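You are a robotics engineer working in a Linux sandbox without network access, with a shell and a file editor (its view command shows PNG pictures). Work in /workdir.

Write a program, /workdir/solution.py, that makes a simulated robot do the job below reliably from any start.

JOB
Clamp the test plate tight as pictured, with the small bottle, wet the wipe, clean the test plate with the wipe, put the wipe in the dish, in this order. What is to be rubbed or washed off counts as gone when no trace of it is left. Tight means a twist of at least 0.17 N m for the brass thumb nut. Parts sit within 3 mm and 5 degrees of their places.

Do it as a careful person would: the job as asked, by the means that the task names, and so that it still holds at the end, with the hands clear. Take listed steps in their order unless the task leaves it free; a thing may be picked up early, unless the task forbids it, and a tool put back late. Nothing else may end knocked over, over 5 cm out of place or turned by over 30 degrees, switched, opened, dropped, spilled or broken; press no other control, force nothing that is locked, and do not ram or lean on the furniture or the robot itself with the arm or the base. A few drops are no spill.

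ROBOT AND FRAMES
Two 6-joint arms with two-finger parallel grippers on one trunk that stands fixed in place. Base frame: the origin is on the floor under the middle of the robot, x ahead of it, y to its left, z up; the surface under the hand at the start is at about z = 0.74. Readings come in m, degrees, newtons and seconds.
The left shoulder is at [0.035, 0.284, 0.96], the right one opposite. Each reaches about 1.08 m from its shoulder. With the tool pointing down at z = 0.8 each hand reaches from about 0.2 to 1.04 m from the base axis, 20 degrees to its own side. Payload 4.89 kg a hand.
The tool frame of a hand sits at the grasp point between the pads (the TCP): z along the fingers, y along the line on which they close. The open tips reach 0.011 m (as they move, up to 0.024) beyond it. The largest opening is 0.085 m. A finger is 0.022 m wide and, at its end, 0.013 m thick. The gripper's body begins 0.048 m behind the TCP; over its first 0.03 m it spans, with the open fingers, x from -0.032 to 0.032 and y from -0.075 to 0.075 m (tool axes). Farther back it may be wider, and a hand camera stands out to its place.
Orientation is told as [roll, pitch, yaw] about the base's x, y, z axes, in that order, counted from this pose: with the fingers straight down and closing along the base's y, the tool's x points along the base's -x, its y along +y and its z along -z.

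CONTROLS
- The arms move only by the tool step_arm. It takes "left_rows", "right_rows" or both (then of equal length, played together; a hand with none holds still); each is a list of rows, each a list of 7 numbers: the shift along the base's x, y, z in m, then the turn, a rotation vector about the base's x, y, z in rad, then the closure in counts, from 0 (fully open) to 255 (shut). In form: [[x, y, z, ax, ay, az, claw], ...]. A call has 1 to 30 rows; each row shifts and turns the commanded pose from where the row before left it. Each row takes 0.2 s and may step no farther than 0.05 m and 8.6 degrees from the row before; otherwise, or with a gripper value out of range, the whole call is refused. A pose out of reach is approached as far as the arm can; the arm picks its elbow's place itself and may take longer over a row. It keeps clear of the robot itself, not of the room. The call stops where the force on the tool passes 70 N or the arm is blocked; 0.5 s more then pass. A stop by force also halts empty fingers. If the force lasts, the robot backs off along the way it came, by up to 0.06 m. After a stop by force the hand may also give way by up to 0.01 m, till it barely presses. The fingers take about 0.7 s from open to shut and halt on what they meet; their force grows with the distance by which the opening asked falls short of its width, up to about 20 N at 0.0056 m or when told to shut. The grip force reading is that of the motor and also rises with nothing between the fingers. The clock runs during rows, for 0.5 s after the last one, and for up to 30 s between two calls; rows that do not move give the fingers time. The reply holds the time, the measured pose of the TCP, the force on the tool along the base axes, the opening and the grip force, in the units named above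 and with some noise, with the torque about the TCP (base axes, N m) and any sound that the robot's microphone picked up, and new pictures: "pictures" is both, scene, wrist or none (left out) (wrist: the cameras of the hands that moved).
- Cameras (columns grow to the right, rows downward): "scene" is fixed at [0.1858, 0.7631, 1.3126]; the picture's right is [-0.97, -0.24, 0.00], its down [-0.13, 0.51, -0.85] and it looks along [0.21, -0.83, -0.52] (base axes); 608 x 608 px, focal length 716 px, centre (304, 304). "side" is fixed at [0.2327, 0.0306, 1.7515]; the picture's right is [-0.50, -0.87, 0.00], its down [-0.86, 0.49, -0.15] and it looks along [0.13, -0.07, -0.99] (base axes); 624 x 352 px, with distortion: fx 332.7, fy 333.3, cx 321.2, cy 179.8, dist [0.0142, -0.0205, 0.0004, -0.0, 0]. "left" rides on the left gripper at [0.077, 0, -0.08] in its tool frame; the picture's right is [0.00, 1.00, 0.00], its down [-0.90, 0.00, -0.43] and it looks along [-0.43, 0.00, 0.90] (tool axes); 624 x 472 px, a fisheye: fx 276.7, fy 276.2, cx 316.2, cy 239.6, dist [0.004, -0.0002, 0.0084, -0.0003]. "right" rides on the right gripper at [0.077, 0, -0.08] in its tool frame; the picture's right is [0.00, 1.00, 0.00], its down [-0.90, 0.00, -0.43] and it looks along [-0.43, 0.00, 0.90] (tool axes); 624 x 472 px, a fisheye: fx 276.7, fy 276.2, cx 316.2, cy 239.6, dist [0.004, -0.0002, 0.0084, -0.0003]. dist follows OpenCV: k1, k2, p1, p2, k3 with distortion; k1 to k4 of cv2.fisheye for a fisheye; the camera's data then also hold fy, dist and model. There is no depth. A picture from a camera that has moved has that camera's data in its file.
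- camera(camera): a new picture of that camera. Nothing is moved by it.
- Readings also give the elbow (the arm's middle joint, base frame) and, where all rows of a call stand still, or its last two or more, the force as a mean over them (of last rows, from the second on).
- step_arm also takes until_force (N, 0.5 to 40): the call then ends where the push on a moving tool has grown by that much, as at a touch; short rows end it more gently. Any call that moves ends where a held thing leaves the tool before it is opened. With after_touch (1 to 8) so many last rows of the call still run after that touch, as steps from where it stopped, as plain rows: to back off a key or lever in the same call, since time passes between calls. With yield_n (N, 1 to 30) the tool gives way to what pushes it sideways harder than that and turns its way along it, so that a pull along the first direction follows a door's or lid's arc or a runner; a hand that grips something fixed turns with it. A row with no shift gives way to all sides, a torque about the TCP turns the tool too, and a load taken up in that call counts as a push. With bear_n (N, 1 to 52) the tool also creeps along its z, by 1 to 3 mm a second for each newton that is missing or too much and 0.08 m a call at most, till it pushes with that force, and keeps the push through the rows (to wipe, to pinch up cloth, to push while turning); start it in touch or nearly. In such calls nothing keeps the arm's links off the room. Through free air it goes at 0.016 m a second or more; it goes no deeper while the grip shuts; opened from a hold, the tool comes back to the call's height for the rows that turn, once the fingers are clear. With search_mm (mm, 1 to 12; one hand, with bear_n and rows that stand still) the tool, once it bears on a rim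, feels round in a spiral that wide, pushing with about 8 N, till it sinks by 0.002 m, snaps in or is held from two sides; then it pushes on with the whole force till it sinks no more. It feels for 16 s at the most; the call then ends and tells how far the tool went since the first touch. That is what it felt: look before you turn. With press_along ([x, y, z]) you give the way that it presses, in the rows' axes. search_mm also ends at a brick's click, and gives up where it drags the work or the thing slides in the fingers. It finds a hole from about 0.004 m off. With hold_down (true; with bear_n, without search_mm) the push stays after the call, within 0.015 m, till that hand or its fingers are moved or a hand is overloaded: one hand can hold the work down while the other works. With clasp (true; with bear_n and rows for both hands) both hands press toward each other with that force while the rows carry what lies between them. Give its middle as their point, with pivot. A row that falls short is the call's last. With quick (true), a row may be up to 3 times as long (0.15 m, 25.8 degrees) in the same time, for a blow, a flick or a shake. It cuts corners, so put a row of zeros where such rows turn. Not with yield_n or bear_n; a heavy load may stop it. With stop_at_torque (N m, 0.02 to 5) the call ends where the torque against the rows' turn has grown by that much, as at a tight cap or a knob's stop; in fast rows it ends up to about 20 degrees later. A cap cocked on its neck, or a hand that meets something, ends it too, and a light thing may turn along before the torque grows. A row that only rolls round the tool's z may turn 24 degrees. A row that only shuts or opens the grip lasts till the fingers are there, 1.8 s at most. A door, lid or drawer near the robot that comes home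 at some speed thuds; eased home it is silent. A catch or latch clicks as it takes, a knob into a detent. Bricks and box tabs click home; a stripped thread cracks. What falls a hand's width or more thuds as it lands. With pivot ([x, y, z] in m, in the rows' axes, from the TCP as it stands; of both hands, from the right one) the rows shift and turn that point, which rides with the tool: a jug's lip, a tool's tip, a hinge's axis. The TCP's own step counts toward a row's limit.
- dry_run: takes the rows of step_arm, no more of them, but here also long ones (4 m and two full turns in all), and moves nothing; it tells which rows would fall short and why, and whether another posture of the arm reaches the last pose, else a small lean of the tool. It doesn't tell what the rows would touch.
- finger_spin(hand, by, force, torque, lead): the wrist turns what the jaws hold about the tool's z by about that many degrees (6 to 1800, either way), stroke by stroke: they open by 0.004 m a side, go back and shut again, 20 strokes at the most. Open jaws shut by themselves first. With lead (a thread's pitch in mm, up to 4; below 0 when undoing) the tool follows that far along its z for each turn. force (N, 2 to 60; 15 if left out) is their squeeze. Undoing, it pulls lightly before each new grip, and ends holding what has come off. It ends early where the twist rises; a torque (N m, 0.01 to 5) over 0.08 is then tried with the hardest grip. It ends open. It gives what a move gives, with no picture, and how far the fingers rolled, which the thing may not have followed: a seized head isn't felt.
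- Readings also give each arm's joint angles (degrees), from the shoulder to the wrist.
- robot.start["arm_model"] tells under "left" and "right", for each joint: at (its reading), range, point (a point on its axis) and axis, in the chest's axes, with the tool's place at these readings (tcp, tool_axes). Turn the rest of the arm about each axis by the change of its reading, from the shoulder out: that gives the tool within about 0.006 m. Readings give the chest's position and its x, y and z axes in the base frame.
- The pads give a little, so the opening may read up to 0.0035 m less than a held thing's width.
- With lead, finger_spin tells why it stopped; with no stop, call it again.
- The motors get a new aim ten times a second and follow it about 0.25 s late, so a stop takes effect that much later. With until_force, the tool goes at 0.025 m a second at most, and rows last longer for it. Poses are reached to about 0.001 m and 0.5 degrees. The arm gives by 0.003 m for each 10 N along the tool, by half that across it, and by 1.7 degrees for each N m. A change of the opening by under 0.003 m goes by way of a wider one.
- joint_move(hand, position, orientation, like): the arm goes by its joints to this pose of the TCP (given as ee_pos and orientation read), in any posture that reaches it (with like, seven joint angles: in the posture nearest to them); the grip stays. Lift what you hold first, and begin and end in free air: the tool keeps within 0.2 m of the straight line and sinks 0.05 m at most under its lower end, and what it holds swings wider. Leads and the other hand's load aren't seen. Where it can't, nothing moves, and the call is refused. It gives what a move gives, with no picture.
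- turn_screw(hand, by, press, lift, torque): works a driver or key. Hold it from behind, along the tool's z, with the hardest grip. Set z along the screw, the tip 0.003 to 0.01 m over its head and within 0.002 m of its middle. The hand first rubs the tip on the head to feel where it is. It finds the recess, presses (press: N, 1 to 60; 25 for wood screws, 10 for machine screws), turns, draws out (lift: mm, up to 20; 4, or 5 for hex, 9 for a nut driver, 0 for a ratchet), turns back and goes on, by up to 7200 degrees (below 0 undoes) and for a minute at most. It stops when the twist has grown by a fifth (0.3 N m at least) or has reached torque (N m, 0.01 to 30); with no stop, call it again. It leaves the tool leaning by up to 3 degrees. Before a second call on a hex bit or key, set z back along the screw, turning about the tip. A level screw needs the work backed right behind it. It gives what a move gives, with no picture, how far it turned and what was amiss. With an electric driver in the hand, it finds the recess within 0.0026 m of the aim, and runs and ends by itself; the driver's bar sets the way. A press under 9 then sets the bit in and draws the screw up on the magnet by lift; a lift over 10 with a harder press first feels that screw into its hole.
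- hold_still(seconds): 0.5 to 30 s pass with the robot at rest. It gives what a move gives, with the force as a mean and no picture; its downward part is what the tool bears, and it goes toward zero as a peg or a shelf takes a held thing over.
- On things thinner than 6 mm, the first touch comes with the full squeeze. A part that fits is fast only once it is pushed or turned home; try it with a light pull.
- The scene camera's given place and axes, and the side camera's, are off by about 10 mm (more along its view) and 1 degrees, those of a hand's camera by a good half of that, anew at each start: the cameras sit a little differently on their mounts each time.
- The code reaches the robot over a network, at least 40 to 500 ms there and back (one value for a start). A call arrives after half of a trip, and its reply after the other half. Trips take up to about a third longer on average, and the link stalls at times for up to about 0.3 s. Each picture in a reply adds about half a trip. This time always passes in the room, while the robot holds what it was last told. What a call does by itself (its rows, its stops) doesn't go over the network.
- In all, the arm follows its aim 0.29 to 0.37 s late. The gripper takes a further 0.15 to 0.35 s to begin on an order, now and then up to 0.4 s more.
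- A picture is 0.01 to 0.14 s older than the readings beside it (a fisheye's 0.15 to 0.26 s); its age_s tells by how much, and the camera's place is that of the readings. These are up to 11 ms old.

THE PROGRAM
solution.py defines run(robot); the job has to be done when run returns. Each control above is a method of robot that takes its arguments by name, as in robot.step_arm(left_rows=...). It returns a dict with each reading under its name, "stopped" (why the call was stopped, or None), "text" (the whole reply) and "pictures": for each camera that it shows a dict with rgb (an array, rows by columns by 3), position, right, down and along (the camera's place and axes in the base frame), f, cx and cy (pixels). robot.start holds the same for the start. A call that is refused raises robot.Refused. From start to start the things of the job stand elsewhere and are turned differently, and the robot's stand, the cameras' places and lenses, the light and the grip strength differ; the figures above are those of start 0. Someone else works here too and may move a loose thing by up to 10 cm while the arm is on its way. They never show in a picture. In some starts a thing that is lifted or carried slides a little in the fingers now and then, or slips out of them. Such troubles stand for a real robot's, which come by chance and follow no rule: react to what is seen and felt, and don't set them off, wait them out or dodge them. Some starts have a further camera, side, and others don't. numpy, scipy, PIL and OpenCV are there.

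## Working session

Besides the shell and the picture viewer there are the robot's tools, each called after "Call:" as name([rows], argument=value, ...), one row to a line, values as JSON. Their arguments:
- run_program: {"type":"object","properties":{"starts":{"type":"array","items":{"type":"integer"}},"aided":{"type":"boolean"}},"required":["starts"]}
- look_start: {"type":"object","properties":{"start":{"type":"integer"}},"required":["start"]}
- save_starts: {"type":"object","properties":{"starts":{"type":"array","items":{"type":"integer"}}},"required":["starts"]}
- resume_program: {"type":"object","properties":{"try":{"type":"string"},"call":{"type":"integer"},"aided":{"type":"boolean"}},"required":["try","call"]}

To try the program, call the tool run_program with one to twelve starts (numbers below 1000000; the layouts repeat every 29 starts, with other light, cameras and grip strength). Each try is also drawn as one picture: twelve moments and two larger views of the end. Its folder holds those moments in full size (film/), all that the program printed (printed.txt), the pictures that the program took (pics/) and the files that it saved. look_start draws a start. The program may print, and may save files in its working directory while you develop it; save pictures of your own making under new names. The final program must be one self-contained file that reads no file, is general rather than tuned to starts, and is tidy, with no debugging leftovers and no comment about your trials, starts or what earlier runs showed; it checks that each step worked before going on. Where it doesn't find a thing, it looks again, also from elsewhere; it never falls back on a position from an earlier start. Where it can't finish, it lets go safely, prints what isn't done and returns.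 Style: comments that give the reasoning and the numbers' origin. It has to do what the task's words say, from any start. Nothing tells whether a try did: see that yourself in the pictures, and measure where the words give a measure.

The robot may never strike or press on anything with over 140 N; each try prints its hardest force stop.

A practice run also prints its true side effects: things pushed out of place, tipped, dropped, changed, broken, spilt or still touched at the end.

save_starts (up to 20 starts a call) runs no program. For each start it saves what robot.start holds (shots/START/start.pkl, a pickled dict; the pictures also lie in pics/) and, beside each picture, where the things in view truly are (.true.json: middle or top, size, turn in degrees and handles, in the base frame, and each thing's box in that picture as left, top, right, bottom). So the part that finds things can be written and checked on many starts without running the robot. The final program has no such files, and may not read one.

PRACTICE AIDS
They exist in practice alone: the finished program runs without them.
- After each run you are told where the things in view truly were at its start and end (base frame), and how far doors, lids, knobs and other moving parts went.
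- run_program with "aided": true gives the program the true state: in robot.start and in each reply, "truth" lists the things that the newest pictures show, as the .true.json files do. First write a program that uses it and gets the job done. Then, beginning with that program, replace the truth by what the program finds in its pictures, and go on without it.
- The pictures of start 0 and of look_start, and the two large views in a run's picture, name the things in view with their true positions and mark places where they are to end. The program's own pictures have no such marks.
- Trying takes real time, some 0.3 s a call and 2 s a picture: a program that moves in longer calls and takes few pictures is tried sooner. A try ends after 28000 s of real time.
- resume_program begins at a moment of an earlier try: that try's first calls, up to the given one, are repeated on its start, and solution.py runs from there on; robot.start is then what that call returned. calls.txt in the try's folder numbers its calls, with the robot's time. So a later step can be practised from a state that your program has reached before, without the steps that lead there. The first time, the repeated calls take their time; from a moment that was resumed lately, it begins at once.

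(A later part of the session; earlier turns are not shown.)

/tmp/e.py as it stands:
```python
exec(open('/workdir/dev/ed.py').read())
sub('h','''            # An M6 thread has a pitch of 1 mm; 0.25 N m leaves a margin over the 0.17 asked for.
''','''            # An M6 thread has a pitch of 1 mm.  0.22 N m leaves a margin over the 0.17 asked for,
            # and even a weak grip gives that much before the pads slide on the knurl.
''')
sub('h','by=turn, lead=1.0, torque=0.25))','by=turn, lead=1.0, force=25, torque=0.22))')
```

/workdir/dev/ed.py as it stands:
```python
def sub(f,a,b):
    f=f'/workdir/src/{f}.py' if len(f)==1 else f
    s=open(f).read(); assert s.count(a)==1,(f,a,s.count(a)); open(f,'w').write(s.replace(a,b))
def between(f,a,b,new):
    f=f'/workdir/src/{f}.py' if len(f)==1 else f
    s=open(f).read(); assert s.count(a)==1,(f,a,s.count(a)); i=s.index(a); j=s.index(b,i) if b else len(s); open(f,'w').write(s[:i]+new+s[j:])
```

```bash
cd /workdir; cat src/d.py src/e.py
```

```text
# ---------------------------------------------------------------- an arm and its hand

class Arm:
    """The kinematics of an arm, from the robot's own description of it."""

    def __init__(self, start, side):
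        model, chest, tool = start["arm_model"][side], np.eye(4), np.eye(4)
        chest[:3, :3], chest[:3, 3] = np.transpose(start["chest axes"]), start["chest position"]
        tool[:3, :3], tool[:3, 3] = np.transpose(model["tool_axes"]) * [-1, 1, -1], model["tcp"]
        self.used = np.any(model["axis"], 1)
        self.rest, self.hand = np.radians(model["at"])[self.used], chest @ tool
        self.points = place(chest, model["point"])[self.used]
        self.axes = np.array(model["axis"])[self.used] @ chest[:3, :3].T
        # Keep 4 degrees from each stop, the elbow from lying straight or folding onto the
        # body, and the wrist's middle joint 28 degrees from where two axes line up.
        self.limits = np.array(model["range"])[self.used] + [4, -4]
        self.limits[2], self.limits[4] = (15, 153), (28, 152)

    def forward(self, joints):
        """The hand's frame, and a point on each joint's axis and its direction."""
        T, points, axes = np.eye(4), [], []
        for point, axis, turn in zip(self.points, self.axes, joints - self.rest):
            points.append(place(T, point))
            axes.append(T[:3, :3] @ axis)
            link = twist([0, 0, 0, *axis * turn])
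            link[:3, 3] = point - link[:3, :3] @ point
            T = T @ link
        return T @ self.hand, np.array(points), np.array(axes)

    def solve(self, pose, joints):
        """Joints near the given ones that reach the pose (damped Newton steps), or None."""
        goal = frame(*pose)
        for _ in range(16):
            F, points, axes = self.forward(joints)
            miss = step_between(F, goal)
            if abs(miss).max() < 0.002:
                return joints
            J = np.r_[np.cross(axes, F[:3, 3] - points).T, axes.T]
            step = J.T @ np.linalg.solve(J @ J.T + 1e-5 * np.eye(6), miss)
            joints = joints + step * min(1, 0.6 / abs(step).max())
        return None

    def excess(self, joints):
        """How far each joint is beyond its limits."""
        return abs(np.clip(np.degrees(joints), *self.limits.T) - np.degrees(joints))

    def allows(self, joints, blocks, excess=0.0):
        """Whether the joints are within their limits and the links, as balls of 0.065 m, are clear."""
        if joints is None or np.any(self.excess(joints) > excess):
            return False
        F, points, _ = self.forward(joints)
        links = [*np.linspace(points[2], points[3], 5), points[4], place(F, [0, 0, 0.242])]
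        return gap(np.c_[links, np.full(len(links), 0.065)], blocks) > 0.005

    def strain(self, pose):
        """A cost that grows as the wrist, 0.242 m behind the TCP, comes close to the shoulder or the trunk."""
        wrist = place(frame(*pose), [0, 0, 0.242])
        return ramp(0.35 - np.hypot(*(wrist - self.points[0])[:2]), 0, 0.08) + ramp(0.3 - wrist[0], 0, 0.1)

    def posture(self, pose, blocks):
        """The joints at this pose, or None.  The last joint has under a full turn, so they are unique."""
        joints = self.rest
        for share in (0, 0.5, 1) if abs(pose[4]) > 20 else (1,):
            solved = self.solve(pose * [1, 1, 1, 1, share], joints)
            joints = joints if solved is None and share < 1 else solved
        if joints is not None:
            joints = np.r_[joints[:-1], wrap(joints[-1], 2 * np.pi)]
        return joints if self.allows(joints, blocks) else None

    def follow(self, poses, joints, blocks):
        """The joints at the end of a way through the poses, or None if the arm can't take it."""
        excess = 1.5 * self.excess(joints)  # a joint that has strayed must be let back
        for pose in subdivide(poses, 0.08, 25):
            joints = self.solve(pose, joints)
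            if not self.allows(joints, blocks, excess):
                return None
        return joints


class Hand:
    """Moves one hand and keeps its readings, its camera's calibration and what it holds."""

    def __init__(self, robot, side):
        self.robot, self.side, self.arm = robot, side, Arm(robot.start, side)
        self.sign = 1 if side == "left" else -1
        self.mount, self.bias, self.tint, self.brightness, self.base = np.eye(4), np.zeros(2), None, None, None
        self.claw, self.load, self.hold, self.release, self.sounds = 0, None, None, None, ""
        self.note(robot.start)
        self.forget_aim()

    def note(self, reply):
        self.reply = reply
        self.frame = frame(*reply[self.side + "_ee_pos"], *reply[self.side + "_orientation"][::-1])
        self.joints = np.radians(reply[self.side + "_joint angles"])[self.arm.used]
        self.opening, self.grip = reply[self.side + "_opening"], reply[self.side + "_finger_force"]
        self.sounds += str(reply.get("heard", ""))
        if self.load and "left the tool" in (reply.get("stopped") or ""):
            self.load.lose(self.frame @ self.hold)
            self.load = None

    def forget_aim(self):
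        # Rows count from the commanded pose, which can't be read.  The hand lands some 0.3 mm
        # and 0.15 degrees round it, so it is tracked here and corrected by a running mean.
        self.aim, self.landings = self.frame.copy(), 0

    @property
    def pose(self):
        return pose_of(self.aim)

    def view(self):
        return View(self.reply["pictures"][self.side], self, self.frame, self.opening)

    def from_here(self, poses):
        """The present pose and the given ones, with whole turns taken out of the first step."""
        turns = poses[0][3] - self.pose[3] - wrap(poses[0][3] - self.pose[3])
        return [self.pose] + [np.subtract(pose, [0, 0, 0, turns, 0]) for pose in poses]

    def steps(self, poses, shift, turn):
        frames = [self.aim] + [frame(*pose) for pose in subdivide(self.from_here(poses), shift, turn)]
        return [step_between(A, B) for A, B in itertools.pairwise(frames)]

    def reaches(self, poses):
        """The robot's own word on a way; it also knows its trunk and the other arm."""
        for coarse in (1, 1.5, 2.5, 4):
            steps = self.steps(poses, 0.15 * coarse, 40 * coarse)
            if len(steps) <= 30:
                break
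        try:
            reply = self.robot.dry_run(**{self.side + "_rows": [[*step.tolist(), self.claw] for step in steps]})
        except self.robot.Refused:
            return True  # too long to ask about; the way has passed this program's own checks
        return "fall short" not in reply["text"]

    def play(self, steps, claws=None, look=False, **options):
        """Send rows.  Tells whether they ended at a touch that was asked for."""
        claws = [self.claw] * len(steps) if claws is None else claws
        self.claw = claws[-1]
        rows = [[*map(float, step), int(claw)] for step, claw in zip(steps, claws)]
        # The arm is 0.37 s late and a picture 0.26 s old at most; two rows more let both catch up.
        rows += [[0.0] * 6 + [int(self.claw)]] * (2 if look else 0)
        while rows:
            part, rows = rows[:30], rows[30:]
            pictures = {"pictures": "wrist"} if look and not rows else {}
            self.note(self.robot.step_arm(**{self.side + "_rows": part}, **pictures, **options))
            for row in part:
                self.aim = stepped(self.aim, row[:6])
            stopped = self.reply["stopped"] or ""
            if "as much as was asked" in stopped:
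                way = np.array(part[0][:3]) / np.linalg.norm(part[0][:3])
                self.aim[:3, 3] += way * (way @ (self.frame - self.aim)[:3, 3])
                return True
            if stopped or "bear_n" in options or "out of reach" in self.reply["text"]:
                self.forget_aim()
            if stopped or "out of reach" in self.reply["text"]:
                raise Trouble(stopped or f"the {self.side} hand fell short")
        return False

    def move(self, *poses, claw=None, pace=0.045, look=False):
        """Go through the poses in straight lines, at most pace m in each row."""
        self.claw = self.claw if claw is None else claw
        steps = self.steps(poses, pace, min(8, 250 * pace)) or [np.zeros(6)]
        self.play(steps, look=look)
        # The motors ignore a change of aim under 1 mm or 0.5 degrees, so only larger ones teach anything.
        fresh = np.repeat([np.linalg.norm(steps[-1][:3]) > 0.004, np.linalg.norm(steps[-1][3:]) > 0.025], 3)
        self.landings = np.minimum(self.landings + fresh, 6)
        self.aim = stepped(self.aim, step_between(self.aim, self.frame) * fresh / np.maximum(self.landings, 1))

    def lift(self, by, **options):
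        self.move(raised(self.pose, by), **options)

    def lower(self, depth, force=2.5, pace=0.001):
        """Go straight down, gently; tells whether something was touched on the way."""
        count = max(1, int(np.ceil(depth / pace)))
        return self.play([[0, 0, -depth / count, 0, 0, 0]] * count, until_force=force)

    def set_claw(self, claw, look=False):
        self.play([np.zeros(6)], [claw], look)

    def close(self, claws):
        """Close by these counts, one in each row, and remember the opening that lets go again."""
        self.release = self.claw
        self.play(np.zeros((len(claws), 6)), claws)

    def gather(self, waist):
        """Close on cloth, with the fingertips pressed on the ground, in steps of about 10 mm.

        Bunched flat, it pushes back at this waist.  If it arches up, the fingers close on till it does.
        """
        self.release = self.claw
        for opening in [*np.linspace(self.opening, waist, int((self.opening - waist) / 0.01) + 2),
                        *np.arange(waist - 0.004, 0.002, -0.004)]:
            # Cloth that only gives way can be reported as lost; whether it is held shows on lifting.
            with contextlib.suppress(Trouble):
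                self.play(np.zeros((3, 6)), [claw_for(opening)] * 3, bear_n=4)
            print("DBG gather", self.opening, self.grip)
            if opening <= waist and self.grip > 2.2:
                break
        self.lift(0.003)

    def open(self, opening=None):
        self.load, claw, self.release = None, claw_for(opening) if opening else self.release, None
        self.set_claw(claw)

    def take(self, thing):
        """Note that the thing is between the fingers, and try it with a light pull: no part weighs over 3 N."""
        self.load, self.hold = thing, inv(self.frame) @ thing.frame
        if self.play([[0, 0, 0.002, 0, 0, 0]] * 4, until_force=6):
            self.load = None
            thing.lose(thing.frame)
            raise Trouble(f"the {thing.name} is held fast")

    def backed(self, by):
        """The pose farther back along the fingers."""
        return pose_of(self.aim @ frame(z=by))

    def balls(self, opening=None):
        """The gripper and what it holds, as balls in the hand frame."""
        balls = gripper_balls(self.opening if opening is None else opening)
        return balls if self.load is None else np.r_[balls, carried(self.hold, self.load.balls)]


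# ---------------------------------------------------------------- looking and getting about

HIGH = 0.97  # a TCP height at which the fingertips pass 30 mm over the bottle, the tallest loose thing


class Room:
    """What is known of the work place, and how a hand looks at it and moves through it.

    One hand works at a time; the other waits at the side.
    """

    def __init__(self, robot):
        self.robot, self.hands = robot, [Hand(robot, "right"), Hand(robot, "left")]
        self.hand = self.hands[0]
        self.base, self.plate, self.head_bar, self.tail_bar = make_base(), make_plate(), make_head_bar(), make_tail_bar()
        self.bottle, self.wipe, self.dish, self.nuts = make_bottle(), make_wipe(), make_dish(), [make_nut(), make_nut()]
        # What stands out best comes first, as each find hides its place from the later searches.
        self.things = [self.bottle, self.tail_bar, self.plate, self.dish, self.wipe, self.head_bar, *self.nuts]
        self.whim, self.dice = 0.0, np.random.default_rng(0)

    def on_base(self, *pose):
        return self.base.frame @ frame(*pose)

    # ----- obstacles

    def furniture(self, *wanted):
        """The leaflet's leaning stand (wherever along the bench it is), the wall and the scrap tray.

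        The stand's foot is 0.27 m or more behind the base's middle, and behind any thing that is wanted.
        """
        foot = max([0.27] + [local(self.base.frame, place(thing.frame, thing.balls[:, :3]))[:, 0].max() + 0.02
                             for thing in wanted if thing and thing.frame is not None])
        return [(self.on_base(foot, 0.06, 0, 0, 36) @ frame(0.02, 0, 0.165), (0.02, 0.34, 0.165), 0),
                (self.on_base(0.63, 0, 0), (0.1, 2, 2), 0), (self.on_base(0.05, 0.505, 0), (0.15, 0.07, 0.035), 0)]

    def blocks(self, *left_out):
        things = [thing for thing in [self.base, *self.things] if thing not in left_out]
        return [block for thing in things for block in thing.blocks()] + self.furniture(*left_out)

    def tall_blocks(self, *left_out):
        """What the links of an arm could meet."""
        table = (self.on_base(0, 0, -0.02), (2, 2, 0.02), 0)
        return [table] + self.furniture() + ([] if self.bottle in left_out else self.bottle.blocks())

    def blockers(self, thing, level=0.0):
        """What may hide a thing that rests at this level above the table."""
        out = self.base.blocks()[:1] if level < BASE_TOP / 2 else []
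        if thing in self.nuts:
            out += self.plate.blocks()[1:]
        if self.hand.load not in (None, thing):
            out += self.hand.load.blocks(self.hand.frame @ self.hand.hold)
        for other in self.things:
            if other is not thing and other is not self.hand.load and other.frame is not None:
                if other is not self.plate and other.frame[2, 3] + other.size[2] > TABLE + level + 0.002:
                    out += [(other.frame @ frame(z=0.011), other.size / 2, 0)] if other is self.dish else other.blocks()
        return out

    # ----- ways

    def route(self, hand, start, goal, joints, balls, floor, left_out=()):
        """A way up, across and down, at the lowest clear height from floor on, and the joints at its end.

        Failing that, a higher way may take the forearm over the bottle, and a lower one reaches farther out.
        """
        blocks, short = self.blocks(*left_out), wrap(goal[3] - start[3])
        for lowest, via, turn in itertools.product(dict.fromkeys((floor, HIGH + 0.1, 0)), (False, True),
                                                   (short, short - np.copysign(360, short))):
            end = np.r_[goal[:3], start[3] + turn, goal[4]]
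            middle = [np.r_[self.on_base(0.03)[:3, 3], (start[3:] + end[3:]) / 2]] if via else []
< truncated lines 293-355 >
...ions:
            if refusals < 40 and all(in_reach(hand, leg) for leg in legs):
                if accepted(hand, legs):
                    return legs, note
                # Options share legs, so it pays to find out which ones are to blame.
                known.update({key(hand, leg): len(legs) > 1 and accepted(hand, [leg]) for leg in legs})
                print("DBG refused", hand.side, [(leg[0].round(2).tolist(), known[key(hand, leg)]) for leg in legs])
                refusals += 1
        return None, None

    def whole_way(self, hand, legs, left_out):
        way, joints = [hand.pose], hand.joints
        for leg in legs:
            more, joints = self.route(hand, way[-1], leg[0], joints, gripper_balls(0.04), HIGH, left_out)
            if more is None:
                return None
            leg = [pose + more[-1] - leg[0] for pose in leg]
            way, joints = way + more + leg[1:], hand.arm.follow(leg, joints, self.tall_blocks(*left_out))
            if joints is None:
                return None
        return way[1:]

    def room_at(self, leg, balls, blocks):
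        """The clearance along a leg and on the way straight down to it."""
        return gap(swept([raised(leg[0], 0.18), *leg], balls), blocks)

    # ----- looking

    def look(self, *poses, **options):
        """A picture from the working hand, after it has gone through these poses."""
        self.hand.move(*poses or [self.hand.pose], look=True, **options)
        return self.last_view()

    def last_view(self):
        view = self.hand.view()
        view.balance(self.base.frame)
        return view

    def look_down(self, F, height, hands=None):
        """A picture of a spot from the given height over it, with the hand turned as little as may be."""
        options, blocks = [], self.blocks()
        for hand, yaw, more in itertools.product(hands or self.hands, range(-180, 180, 30), (0, 0.05, 0.1, 0.15)):
            # The camera sits 0.077 m behind the TCP and the fingers hide what lies ahead of it.
            pose = pose_of(frame(*F[:3, 3], yaw) @ frame(0.03, 0, height + more))
            if self.room_at([pose], gripper_balls(0.085), blocks) > 0.015:
                options.append((abs(wrap(yaw - hand.pose[3])) / 720 + 4 * more, hand, [[pose]], None))
        legs, _ = self.choose(options)
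        if legs is None:
            raise Trouble("no place to look from")
        self.travel(legs[0][0], claw=0, look=True)
        return self.last_view()

    def find_base(self):
        """Find the base in pictures from high up, before the table's colour is known."""
        views = []
        for x, y in ((0.42, 0.22), (0.58, 0.2), (0.4, 0.32)):
            for hand in self.hands:
                hand.move(at_height(hand.pose, 1.1), np.array([x, y * hand.sign, 1.1, 0, 0]), claw=0, look=True)
                views.append(hand.view())
                views[-1].table_colour = np.percentile(views[-1].rgb.mean(2)[views[-1].free_pixels() > 0], 85)
            for score, F in likely_places(self.base, views, (frame(z=TABLE), (0.15, 0.95), (-0.45, 0.45)), [], 0.008):
                # The floor beside the table is dark too, but it has no such edges.
                fits = [fit(self.base.edges, F, [view], [0.03, 0.03, 0.02, 0, 0, 0.1], 0.02) for view in views]
                F, quality = max(fits, key=lambda result: result[1])
                if score > 0.3 and quality > 0.6:
                    # The studs are on the side away from the robot.
                    self.base.frame = frame(*F[:2, 3], TABLE, wrap(yaw_of(F), 180))
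                    for view in views:
                        view.balance(self.base.frame)
                    return views
        raise Trouble("the base is not to be seen")

    def survey(self, hand):
        """Pictures of the whole work place; the first ones of a hand also calibrate its camera."""
        self.use(hand)
        views, s = [], hand.sign
        for x, y, z, yaw in ((0.05, 0.22, 0.26, 0), (0.16, 0.15, 0.29, 0), (0.03, -0.04, 0.24, -80),
                             (0.05, 0, 0.24, 0), (0.03, 0.04, 0.24, 80)):
            blur = self.whim * self.dice.uniform(-0.05, 0.05, 2)
            pose = pose_of(self.on_base(x + blur[0], y * s + blur[1], z, yaw * s))
            if self.choose([(0, hand, [[pose]], None)])[0]:
                self.travel(pose, claw=0, look=True)
                views.append(self.last_view())
        if hand.base is None:
            self.calibrate(views, 0.025)
        return views

    def calibrate(self, views, reach):
        """Fit the camera's mount, given to about 6 mm and 0.6 degrees, together with the base's place."""
        # The camera's given place is off against the tool's reading by a constant 1 mm or so.
        # Turning the hand tells that from its lever; the ridge term holds both where it hasn't turned.
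        A = np.concatenate([np.c_[view.hand_frame[:2, :2], np.eye(2)] for view in views])
        b = np.concatenate([(view.given - view.hand_frame @ frame(-0.077))[:2, 3] for view in views])
        self.hand.bias = np.linalg.solve(A.T @ A + 0.003 * np.eye(4), A.T @ b)[2:]
        spread = [0.05, 0.05, 0, 0, 0, 0.2] + [0.01] * 3 + [0.02] * 3
        F, before = self.base.frame, self.hand.mount
        for window in (reach, 0.002):
            F, quality = fit(self.base.edges, F, views, spread, window, self.blockers(self.base, BASE_TOP))
        print(f"DBG calibrate {self.hand.side} q={quality:.2f} base {pose_of(F).round(4)} bias {(self.hand.bias * 1e3).round(2)}")
        if quality < 0.7:
            self.hand.mount = before
            raise Trouble("the base's edges don't fit the pictures")
        self.hand.base = self.base.frame = F

    def find(self, thing, views, near=None, least=0.0):
        """Search the views for a thing, on the table and on the base, everywhere or near a frame.

        Its frame becomes None unless a find has more merit than least; a clear one has 0.6 to 0.95.
        """
        results = []
        for level in (0, BASE_TOP):
            limits = np.array([(-0.18, 0.38), (-0.42, 0.5)] if level == 0 else [(-0.2, 0.2), (-0.24, 0.24)])
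            if near is not None:
                middle, reach = local(self.base.frame, near[:3, 3])[:2, None], 0.12 + thing.size[0] / 2
                limits = np.clip(limits, middle - reach, middle + reach)
            if np.diff(limits).min() > 0.03 and (level == 0 or max(results)[0] < 0.6):
                # A plate that is wedged under the base sinks out of sight up to 0.1 m from it.
                beside_base = (lambda x, y: (abs(x) < 0.2) & (abs(y) < 0.235)) if thing is self.plate else None
                merit, F = search(thing, views, (self.on_base(0, 0, level), *limits), self.blockers(thing, level),
                                  doubtful=None if level else beside_base)
                twins = [nut.frame for nut in self.nuts if thing in self.nuts and nut is not thing]
                if F is not None and all(other is None or apart(F, other) > 0.015 for other in twins):
                    # What lies on the base has its middle over it.
                    if level == 0 or np.all(abs(local(self.base.frame, F[:3, 3])) < self.base.size / 2 + 0.01):
                        results.append((merit, level, F))
            results.append((least, -1 - level, None))
        merit, _, thing.frame = max(results, key=lambda result: result[0])
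        print(f"DBG find {thing.name} merit {merit:.2f}", None if thing.frame is None else pose_of(thing.frame).round(4))

    def nut_fits(self, nut, views, near):
        """Merits, postures and frames of a nut on the table, the wipe, the plate or a bar, or leaning on one."""
        for level in (0, 0.004, PLATE_TOP, NUT_SEAT):
            area, blockers = (near @ frame(z=level), (-0.03, 0.03), (-0.03, 0.03)), self.blockers(nut, level)
            _, start = likely_places(nut, views, area, blockers, 0.002)[0]
            for posture, model in nut.models.items():
                F, quality = max((model.settle(start @ frame(yaw=yaw), views, blockers, 0.005)
                                  for yaw in range(0, model.period or 1, 30)), key=lambda found: found[1])
                yield quality, posture, F
                # More freedom lets a wrong posture fit too, so it counts for less.
                F, quality = fit(model.edges, F, views, [0.005] * 3 + [0.3, 0.3, 0.2 * bool(model.period)], 0.004, blockers)
                yield 0.8 * quality, posture, F

    def long_fits(self, thing, views, near):
        """Merits, postures and frames of the plate or a bar at any height and lean."""
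        blockers = self.bottle.blocks()
        for level in (0, 0.008, PLATE_TOP, 0.026, 0.034):
            area = near @ frame(z=level), (-0.2, 0.2), (-0.2, 0.2)
            places = likely_places(thing.models.get("on its side", thing), views, area, blockers, 0.004)
            for start, (posture, model) in itertools.product([area[0], places[0][1], places[1][1]], thing.models.items()):
                F, quality = fit(model.edges, start, views[:1], [0.01, 0.01, 0.005, 0.1, 0.1, 0.1], 0.008, blockers)
                for reach in (0.008, 0.003):
                    F, quality = fit(model.edges, F, views, [0.01, 0.01, 0.005, 0.1, 0.1, 0.1], reach, blockers)
                    if quality < 0.3:
                        break
                # With a false roll, a bar on its side and a flat one have much the same outline.  A bar
                # on its back has the edges of an upright one and the sockets besides.
                roll = abs(F[2, 1]) * (thing is not self.plate)
                yield (quality - 0.5 * roll) * (1.2 if posture == "on its back" else 1), posture, F

    def examine(self, part, near):
        """Measure a part near a frame from three sides.  If it has dropped, it may lean or have rolled over."""
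        height, fits = (0.09, self.nut_fits) if part in self.nuts else (0.2, self.long_fits)
        near = frame(*near[:2, 3], TABLE, yaw_of(near))
        views = [self.look_down(near @ frame(yaw=turn) @ frame(0.06), height) for turn in (0, 120, 240)]
        DBG_views(part, near, views, self)
        if part is self.plate:
            self.find(part, views, near)
        merit, posture, F = max([(0.58, "upright", part.frame), *fits(part, views, near)], key=lambda found: found[0])
        part.assume(posture, F)
        print(f"DBG examine {part.name} {posture} q={merit:.2f}", None if F is None else (pose_of(F).round(4), np.degrees(np.arccos(min(1, F[2, 2]))).round(1)))

    def find_again(self, thing, views, near=None):
        """Search the views for a thing.  What can roll over is examined wherever its colour shows."""
        if len(thing.models) == 1:
            return self.find(thing, views, near)
        area = self.on_base(0, 0, 0.008), (-0.18, 0.38), (-0.42, 0.45)
        others = [block for nut in self.nuts for block in nut.blocks()]
        for score, F in likely_places(thing.models.get("on its side", thing), views, area, others, 0.003):
            print(f"DBG place {thing.name} {score:.2f} {pose_of(F).round(3)}")
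            if score > 0.12 and thing.frame is None:
                self.examine(thing, F)

    def locate(self, *things):
        """Make sure that the places of these things are known, with new surveys if need be."""
        views = []
        for thing in self.things:
            if thing.frame is None and thing.hint is not None:
                near, thing.hint = thing.hint, None
                if thing in (self.plate, self.head_bar, self.tail_bar):
                    self.examine(thing, near)
                else:
                    self.find_again(thing, [self.look_down(near, 0.26)], near)
        for hand in sorted(self.hands, key=lambda hand: hand is not self.hand):
            if any(thing.frame is None for thing in things):
                views += self.survey(hand)
                for thing in self.things:
                    if thing.frame is None:
                        self.find_again(thing, views)
        for thing in things:
            if thing.frame is None:
                raise Trouble(f"the {thing.name} is not to be seen")

    def check(self, thing, view, leeway=0.008, least=0.55):
        """Measure a thing again in a close picture; it is a trouble if it isn't where it was."""
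        before = thing.frame
        F, quality = thing.settle(before, [view], self.blockers(thing, before[2, 3] - TABLE))
        print(f"DBG check {thing.name} q={quality:.2f} moved {(local(before, F[:3, 3]) * 1e3).round(1)} {wrap(yaw_of(F) - yaw_of(before)):.2f}")
        # A thing that has gone fits by 0.2 at most.  But the plate's print offers many false edges,
        # and of the dish's shiny rim half may not show.
        if quality > {self.plate: 0.75, self.dish: 0.3}.get(thing, 0.5):
            thing.frame = F
        else:
            self.find(thing, [view], before, least)
        if thing.frame is None:
            thing.lose(before)
        if thing.frame is None or apart(thing.frame, before) > leeway:
            raise Trouble(f"the {thing.name} is not where it was")
        if thing is not self.bottle:
            # Keep calling the same end x, so that a planned grip stays the same.
            turn = wrap(yaw_of(thing.frame) - yaw_of(before))
            thing.frame = thing.frame @ frame(yaw=(wrap(turn, thing.period) if thing.period else 0) - turn)
            if abs(wrap(yaw_of(thing.frame) - yaw_of(before))) > 6:
                raise Trouble(f"the {thing.name} has been turned")

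    def look_at(self, thing, height, hands=None):
        """Measure a thing from above, where it is best seen; gives the picture."""
        self.locate(thing)
        view = self.look_down(thing.frame, height, hands)
        self.check(thing, view, 0.05)
        return view

    def get_acquainted(self):
        """Find the base, calibrate both cameras and find all loose things."""
        views = self.find_base()
        self.hand = self.hands[1]
        for hand in self.hands:
            own = self.survey(hand)
            if self.bottle.frame is None:
                self.find(self.bottle, own + [view for view in views if view.hand is hand])
            if self.bottle.frame is not None:
                # Views from close by pin down the camera's shift, which far ones mix up with its turn.
                for y, yaw in ((0.03, 70), (0.03, -70), (0, 0)):
                    pose = pose_of(self.on_base(0, y, 0.1, yaw * hand.sign))
                    if self.room_at([pose], gripper_balls(0.085), self.blocks()) > 0.04:
                        if self.choose([(0, hand, [[pose]], None)])[0]:
                            self.travel(pose, look=True)
                            own.append(self.last_view())
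                self.calibrate(own, 0.002)
            views += own
        for thing in self.things:
            thing.frame = None
        for thing in self.things:
            self.find(thing, views)
```

```bash
cd /workdir; cat src/f.py
```

```text
# ---------------------------------------------------------------- picking up and fitting parts

def grip_pose(thing, grip):
    """The hand's pose for a grip.  It doesn't roll with a thing that leans, but its fingertips are in their place."""
    pose, tips = pose_of(thing.frame @ grip), [0, 0, -0.02]
    pose[:3] += place(thing.frame @ grip, tips) - place(frame(*pose), tips)
    return pose


def leaning(grip, pitch):
    """A grip from above, turned about the closing line with the fingertips' lower corner at the same height."""
    turn = np.radians(pitch)
    return frame(z=0.011 * abs(np.sin(turn)) - tip_depth(0) * (1 - np.cos(turn))) @ grip @ frame(pitch=pitch)


def cramped(room):
    """The cost of little clearance: 1 where things touch, 0 from 10 mm on."""
    return 1 - ramp(room, 0, 0.01)


class Handling(Room):
    """Picking things up, measuring them in the hand and setting them down."""

    def __init__(self, robot):
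        super().__init__(robot)
        self.strength = 0.0  # the hardest grip, as read on the parts

    def plan(self, thing, grips, endings):
        """Choose a hand, a grip and an ending for a thing; the bottle is moved if it is in the way.

        A grip is a cost, the hand's frame in the thing's frame and the width there; endings(grip)
        gives a cost, a leg and a note for each way to finish.  Gives the grip, the opening, the
        leg and the note.
        """
        self.locate(thing, self.bottle)
        for left_out in ([thing], [thing, self.bottle], [thing]):
            around, tall, options, rooms = self.blocks(*left_out), self.tall_blocks(*left_out)[1:], [], {}
            bottle = [] if self.bottle in left_out else self.bottle.blocks()
            for (cost, grip, width), slack in itertools.product(grips, (0.012, 0.006)):
                opening = min(width + slack, 0.085)
                pick, balls = grip_pose(thing, grip), gripper_balls(opening)
                room = self.room_at([pick], balls, around)
                # Fingers may brush a low thing, but the bottle tips and its lid swings at a touch.
                fits = room > -0.002 and self.room_at([pick], balls, bottle) > 0.004 + 0.01 * self.whim
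                for more, leg, note in endings(grip) if fits else []:
                    key = np.round(leg, 3).tobytes()
                    if key not in rooms:
                        rooms[key] = self.room_at(leg, balls, tall)
                    if rooms[key] > 0.003:
                        total = cost + more + 2 * cramped(room) + cramped(rooms[key] / 2) + 0.4 * (slack < 0.01)
                        options += [(total + hand.arm.strain(pick) + hand.arm.strain(leg[0]), hand,
                                     [[raised(pick, 0.12), pick], leg], (grip, opening, leg, note))
                                    for hand in self.hands]
            legs, choice = self.choose(options, left_out)
            if legs and self.bottle in left_out:
                self.shift_bottle(np.concatenate([swept(leg, gripper_balls(choice[1])) for leg in legs]))
            elif legs:
                print(f"DBG plan {thing.name} {self.hand.side} pick {legs[0][1].round(3)} put {legs[1][0].round(3)} open {choice[1]:.3f}")
                return choice
            elif self.bottle in left_out:
                break
        raise Trouble(f"no way to take the {thing.name}")

    def approach(self, thing, grip, opening):
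        """Come down to 35 mm over a grip, and look twice on the way: someone may have moved the thing."""
        self.travel(raised(grip_pose(thing, grip), 0.12), claw=claw_for(opening), look=True)
        self.check(thing, self.last_view())
        self.check(thing, self.look(raised(grip_pose(thing, grip), 0.035)))

    def pick(self, thing, grip, opening):
        hand = self.hand
        self.approach(thing, grip, opening)
        hand.move(raised(grip_pose(thing, grip), 0.026))
        if hand.lower(0.026, force=4, pace=0.003) and hand.pose[2] > grip_pose(thing, grip)[2] + 0.0015:
            raise Trouble(f"the fingers met something beside the {thing.name}")
        hand.close([255])
        if thing in (self.head_bar, self.tail_bar) and abs(hand.opening - thing.size[1]) > 0.0018:
            thing.lose(thing.frame)
            raise Trouble(f"the {thing.name} doesn't lie as it seemed")
        self.strength = max(self.strength, hand.grip)
        thing.frame = frame(*grip_pose(thing, grip)) @ inv(grip)  # the pads have squared it up
        hand.take(thing)
        hand.lift(0.022, pace=0.01, look=True)
        self.measure_hold()

    def measure_hold(self):
        """Fit the held thing in the last picture.  Between flat pads it can slide and swing, but hardly turn."""
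        hand, view = self.hand, self.last_view()
        thing, F = hand.load, hand.frame @ hand.hold
        # One picture can't tell how far off a small round thing is, so its height is taken as known.
        spread = [0.01, 0.002, 0.004, 0.01, 0.1, 0.02] if thing.period else [0.003, 0.003]
        for reach in (0.003, 0.008, 0.016):
            fitted, quality = fit(thing.edges, F, [view], spread, reach)
            if quality > 0.5:
                hand.hold = inv(hand.frame) @ fitted
                print(f"DBG hold {thing.name} q={quality:.2f} reach {reach} {(hand.hold[:3, 3] * 1e3).round(1)} {pose_of(hand.hold)[3:].round(2)} roll {np.degrees(hand.hold[2, 1]):.2f} op {hand.opening} f {hand.grip}")
                return
        print(f"DBG hold {thing.name} q={quality:.2f} FAILED")
        raise Trouble(f"the {thing.name} is not in the fingers as it should be")

    def pose_for(self, F, anchor=(0, 0, 0)):
        """The hand's pose that brings what it holds to the frame F, exactly so at the anchor point."""
        pose = pose_of(F @ inv(self.hand.hold))
        pose[:3] += place(F, anchor) - place(frame(*pose) @ self.hand.hold, anchor)
        return pose

    def line_up(self, pose):
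        """Go to a pose and see that it is met within 0.6 mm and 0.15 degrees, which is 0.3 mm at a bar's end."""
        hand = self.hand
        for _ in range(8):
            hand.move(pose + [0, 0, 0.006, 2, 0], pose)
            miss = hand.frame[:2, 3] - pose[:2]
            print(f"DBG line up {(miss * 1e3).round(1)} {wrap(yaw_of(hand.frame) - pose[3]):.2f}")
            if np.hypot(*miss) > 0.0006:
                # That is more than chance: most of it will be the same at the next landing.
                hand.aim[:2, 3] += 0.6 * (hand.frame - hand.aim)[:2, 3]
            elif not hand.load.period or abs(wrap(yaw_of(hand.frame) - pose[3])) < 0.15:
                break

    def thread(self, target, anchor, entry, depth, enough):
        """Lower the held part over its studs, whose tops are entry m above the target frame.

        It is on once it has sunk enough (m) below their tops; it goes depth (m) below them at most.
        The holes have about 0.5 mm of play, so a miss is followed by tries in a widening spiral.
        """
        hand, thing = self.hand, self.hand.load
        self.travel(self.pose_for(target @ frame(z=entry + 0.006), anchor), pace=0.025, look=True)
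        for attempt in range(16):
            self.measure_hold()
            radius, angle = 0.00025 * np.sqrt(attempt) * bool(thing.period), 2.4 * attempt
            aside = frame(radius * np.cos(angle), radius * np.sin(angle), entry + 0.004)
            self.line_up(self.pose_for(target @ aside, anchor))
            touched = hand.lower(0.004 + depth)
            sunk = target[2, 3] + entry - place(hand.frame @ hand.hold, anchor)[2]
            if 0.002 < sunk < enough:
                # It has entered and only rubs on the studs.
                print(f"DBG push on from {sunk * 1e3:.1f}")
                hand.lower(depth - sunk, force=6)
                sunk = target[2, 3] + entry - place(hand.frame @ hand.hold, anchor)[2]
            print(f"DBG thread {thing.name} try {attempt} touched {touched} sunk {sunk * 1e3:.1f} at {(local(target, place(hand.frame @ hand.hold, anchor)) * 1e3).round(2)} yaw {wrap(yaw_of(hand.frame @ hand.hold) - yaw_of(target)):.2f} F {hand.reply[hand.side + '_ft_force']}")
            if sunk > enough:
                return
            if not thing.period:
                # An early touch tells what a picture can't: the nut has slid down in the fingers.
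                hand.hold[2, 3] += sunk
            hand.lift(0.006 + max(sunk, 0), look=True)
        raise Trouble(f"the {thing.name} doesn't go on")

    def let_go(self, F, opening=None):
        """Open the fingers and draw them back; F is where the thing should now be."""
        hand, thing = self.hand, self.hand.load
        thing.frame = F
        hand.open(opening)
        hand.move(hand.backed(0.08 if thing is self.bottle else 0.04), pace=0.012)

    def set_down(self, F, opening=None):
        """Set the held thing down by touch, as it may have slid in the fingers."""
        self.travel(raised(self.pose_for(F), 0.015))
        self.hand.lower(0.04, force=2, pace=0.002)
        self.let_go(F, opening)

    def recover(self):
        """After a trouble: put back what is held, and get the hand up and clear."""
        hand, thing = self.hand, self.hand.load
        hand.forget_aim()
        if thing:
            self.set_down(thing.frame)
            thing.lose(thing.frame)
        elif hand.pose[2] < TABLE + 0.15:
            if hand.release is not None:
                hand.open()
            if hand.arm.follow([hand.pose, hand.backed(0.08)], hand.joints, []) is not None:
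                with contextlib.suppress(Trouble):
                    hand.move(hand.backed(0.08), pace=0.02)
        hand.release = None

    def press(self, F, force):
        """Press on a spot with the shut fingertips; gives the height at which it holds, counted from F."""
        poses = [pose_of(F @ frame(z=tip_depth(0), yaw=yaw)) for yaw in range(0, 360, 90)]
        rooms = [self.room_at([pose], gripper_balls(0.02), self.tall_blocks()[1:]) for pose in poses]
        legs, _ = self.choose([(abs(wrap(pose[3] - hand.pose[3])) / 720 + cramped(room / 2), hand, [[pose]], None)
                               for pose, room in zip(poses, rooms) for hand in self.hands if room > 0.003])
        if legs is None:
            raise Trouble("no room to press")
        hand = self.hand
        self.travel(raised(legs[0][0], 0.02), claw=255)
        hand.lower(0.03, force=2)
        hand.lower(0.02, force=force)
        hand.lift(0.001)
        height = hand.frame[2, 3] - tip_depth(0) - F[2, 3]
        print(f"DBG press height {height * 1e3:.1f} F {hand.reply[hand.side + '_ft_force']}")
        hand.lift(0.04)
        return height


# ---------------------------------------------------------------- parts that have rolled over

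def bar_grips(bar):
    """Grips for a bar that lies anyhow: by its upper 10 mm and near its middle, if there is room."""
    return [(20 * abs(x) + cost, frame(x, 0, bar.size[2] - deep + tip_depth(0), yaw), bar.size[1])
            for x in (0, -0.025, 0.025, -0.05, 0.05) for cost, deep in ((0, 0.01), (1, 0.0035)) for yaw in (0, 180)]


class Righting(Handling):
    """Bringing a bar or a nut that has slipped out of the fingers back upright, a quarter turn at a time."""

    def set_right(self, part):
        for _ in range(5):
            self.locate(part)
            if part.posture == "upright":
                return
            self.turn_nut(part) if part in self.nuts else self.roll_bar(part)
        raise Trouble(f"the {part.name} doesn't come upright")

    def roll_bar(self, bar):
        """Set a bar on the tips of its studs or pins, 6 mm off its middle; let go, it tips onto the plate."""
        x, top = (STUD_X, STUD_TOP) if bar is self.head_bar else (PIN_X, PIN_TOP)
        # Never end for end, or it would be rolled back again.
        yaw = np.copysign(90, wrap(yaw_of(bar.frame) - yaw_of(self.base.frame)))
        rest = self.on_base(x - np.copysign(0.006, x), 0, top, yaw)
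        grip, opening, _, _ = self.plan(bar, bar_grips(bar), lambda grip: [(0, [pose_of(rest @ grip)], None)])
        self.pick(bar, grip, opening)
        self.set_down(rest, 0.07)
        bar.lose(rest)

    def turn_nut(self, nut):
        """Turn a nut by pitching the hand, and set it on the plate.

        Let go within 25 degrees of standing on its rim, or 39 of standing upright, it falls into that posture.
        """
        on_rim, around = nut.posture == "on its rim", self.blocks(nut)
        middle, grips = frame(z=0.0122 if on_rim else 0.0051), []
        for yaw, pitch in itertools.product(range(0, 360, 90 if on_rim else 45), (-35, -10, 0, 30, 45)):
            # The disc's middle must be 2 mm inside the pads while their lower corner stays 1 mm over the ground.
            deep = (middle[2, 3] - 0.001 - 0.011 * abs(np.sin(np.radians(pitch)))) / np.cos(np.radians(pitch))
            if deep > 0.002:
                grip = middle @ frame(yaw=yaw, pitch=pitch) @ frame(z=tip_depth(0) - min(deep, 0.004))
                grips.append((0, grip, 0.018 if on_rim and yaw % 180 else 0.025))

        def endings(grip):
            # The collar has to go down.  Where there is no room to turn the nut, it is only fetched.
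            yaw, pitch = pose_of(grip)[3:]
            way = np.round(np.cos(np.radians(yaw))) if on_rim else 1
            turns = [(0, 78 * way)] + on_rim * [(0.5, 62 * way)] if way else []
            for (cost, turn), y, heading in itertools.product(turns + [(3, 0)], (0.075, -0.075), range(0, 360, 45)):
                F = self.on_base(-0.01, y, PLATE_TOP + 0.0125, heading, turn) @ frame(yaw=-yaw) @ inv(middle)
                put = pose_of(F @ grip)
                if -36 < pitch + turn < 80 and gap(carried(frame(*raised(put, 0.006)), gripper_balls(0.037)), around) > 0.002:
                    yield cost + abs(wrap(heading + yaw_of(self.base.frame) - yaw_of(nut.frame @ grip))) / 720, [put], F

        grip, opening, _, F = self.plan(nut, grips, endings)
        self.pick(nut, grip, opening)
        self.set_down(F)
        nut.lose(F)
```

```bash
cd /workdir; sed -n 55,150p src/e.py
```

```text
            if other is not thing and other is not self.hand.load and other.frame is not None:
                if other is not self.plate and other.frame[2, 3] + other.size[2] > TABLE + level + 0.002:
                    out += [(other.frame @ frame(z=0.011), other.size / 2, 0)] if other is self.dish else other.blocks()
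        return out

    # ----- ways

    def route(self, hand, start, goal, joints, balls, floor, left_out=()):
        """A way up, across and down, at the lowest clear height from floor on, and the joints at its end.

        Failing that, a higher way may take the forearm over the bottle, and a lower one reaches farther out.
        """
        blocks, short = self.blocks(*left_out), wrap(goal[3] - start[3])
        for lowest, via, turn in itertools.product(dict.fromkeys((floor, HIGH + 0.1, 0)), (False, True),
                                                   (short, short - np.copysign(360, short))):
            end = np.r_[goal[:3], start[3] + turn, goal[4]]
            middle = [np.r_[self.on_base(0.03)[:3, 3], (start[3:] + end[3:]) / 2]] if via else []
            # The way slants to an end that lies higher.
            for z in np.arange(max(min(start[2], end[2]), lowest), 1.2, 0.01):
                across = [at_height(pose, max(z, pose[2])) for pose in (start, *middle, end)]
                if gap(swept(across, balls), blocks) > 0.015:
                    arrived = hand.arm.follow([start, *across, end], joints, self.tall_blocks(*left_out))
                    if arrived is not None:
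                        return [*across, end], arrived
                    break
        return None, None

    def travel(self, goal, claw=None, **options):
        """Take the working hand to a pose.  Loads stay low, so that a slip does little harm."""
        hand = self.hand
        floor = 0 if hand.load or np.hypot(*(goal - hand.pose)[:2]) < 0.03 else HIGH
        widens = claw is not None and claw < hand.claw
        balls = np.r_[hand.balls(), hand.balls(0.085)] if widens else hand.balls()
        way, _ = self.route(hand, hand.pose, goal, hand.joints, balls, floor, [hand.load])
        if way is None:
            raise Trouble(f"the {hand.side} hand has no clear way")
        if widens and hand.pose[2] < way[0][2]:
            hand.move(way[0])  # the fingers spread only where there is room for it
        hand.move(*way, claw=claw, **options)

    def use(self, hand):
        """Let this hand work, after the other has gone to its side."""
        if hand is not self.hand:
            self.park()
            self.hand = hand
            # The two arms' readings differ by some tenths of a mm, so each has its own base.
            self.base.frame = self.base.frame if hand.base is None else hand.base

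    def park(self):
        aside = np.array([0.38, 0.55 * self.hand.sign, 1.15, 0, 0])
        if apart(self.hand.frame, frame(*aside)) > 0.01:
            self.travel(aside, claw=0)

    def choose(self, options, left_out=()):
        """The cheapest option that its arm can do, or None; that hand then is the working one.

        An option is a cost, a hand, legs and a note for the caller.  A leg is a list of poses
        that the hand goes through; from leg to leg it travels.  After a failure the costs
        are blurred, so that the next attempt goes another way.
        """
        options = sorted(options, key=lambda option: option[0] + self.whim * self.dice.random()
                         + 0.25 * (option[1] is not self.hand))
        links, known, refusals = self.tall_blocks(*left_out), {}, 0

        def key(hand, leg):
            return hand.side, np.round(leg, 3).tobytes()

        def in_reach(hand, leg):
            if key(hand, leg) not in known:
                joints = hand.arm.posture(leg[0], links)
                known[key(hand, leg)] = joints is not None and hand.arm.follow(leg, joints, links) is not None
            return known[key(hand, leg)]

        def accepted(hand, legs):
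            way = self.whole_way(hand, legs, left_out)
            if way:
                self.use(hand)
            return bool(way) and hand.reaches(way)

        for _, hand, legs, note in options:
            if refusals < 40 and all(in_reach(hand, leg) for leg in legs):
                if accepted(hand, legs):
                    return legs, note
                # Options share legs, so it pays to find out which ones are to blame.
                known.update({key(hand, leg): len(legs) > 1 and accepted(hand, [leg]) for leg in legs})
                print("DBG refused", hand.side, [(leg[0].round(2).tolist(), known[key(hand, leg)]) for leg in legs])
                refusals += 1
        return None, None

    def whole_way(self, hand, legs, left_out):
        way, joints = [hand.pose], hand.joints
        for leg in legs:
            more, joints = self.route(hand, way[-1], leg[0], joints, gripper_balls(0.04), HIGH, left_out)
            if more is None:
                return None
            leg = [pose + more[-1] - leg[0] for pose in leg]
```

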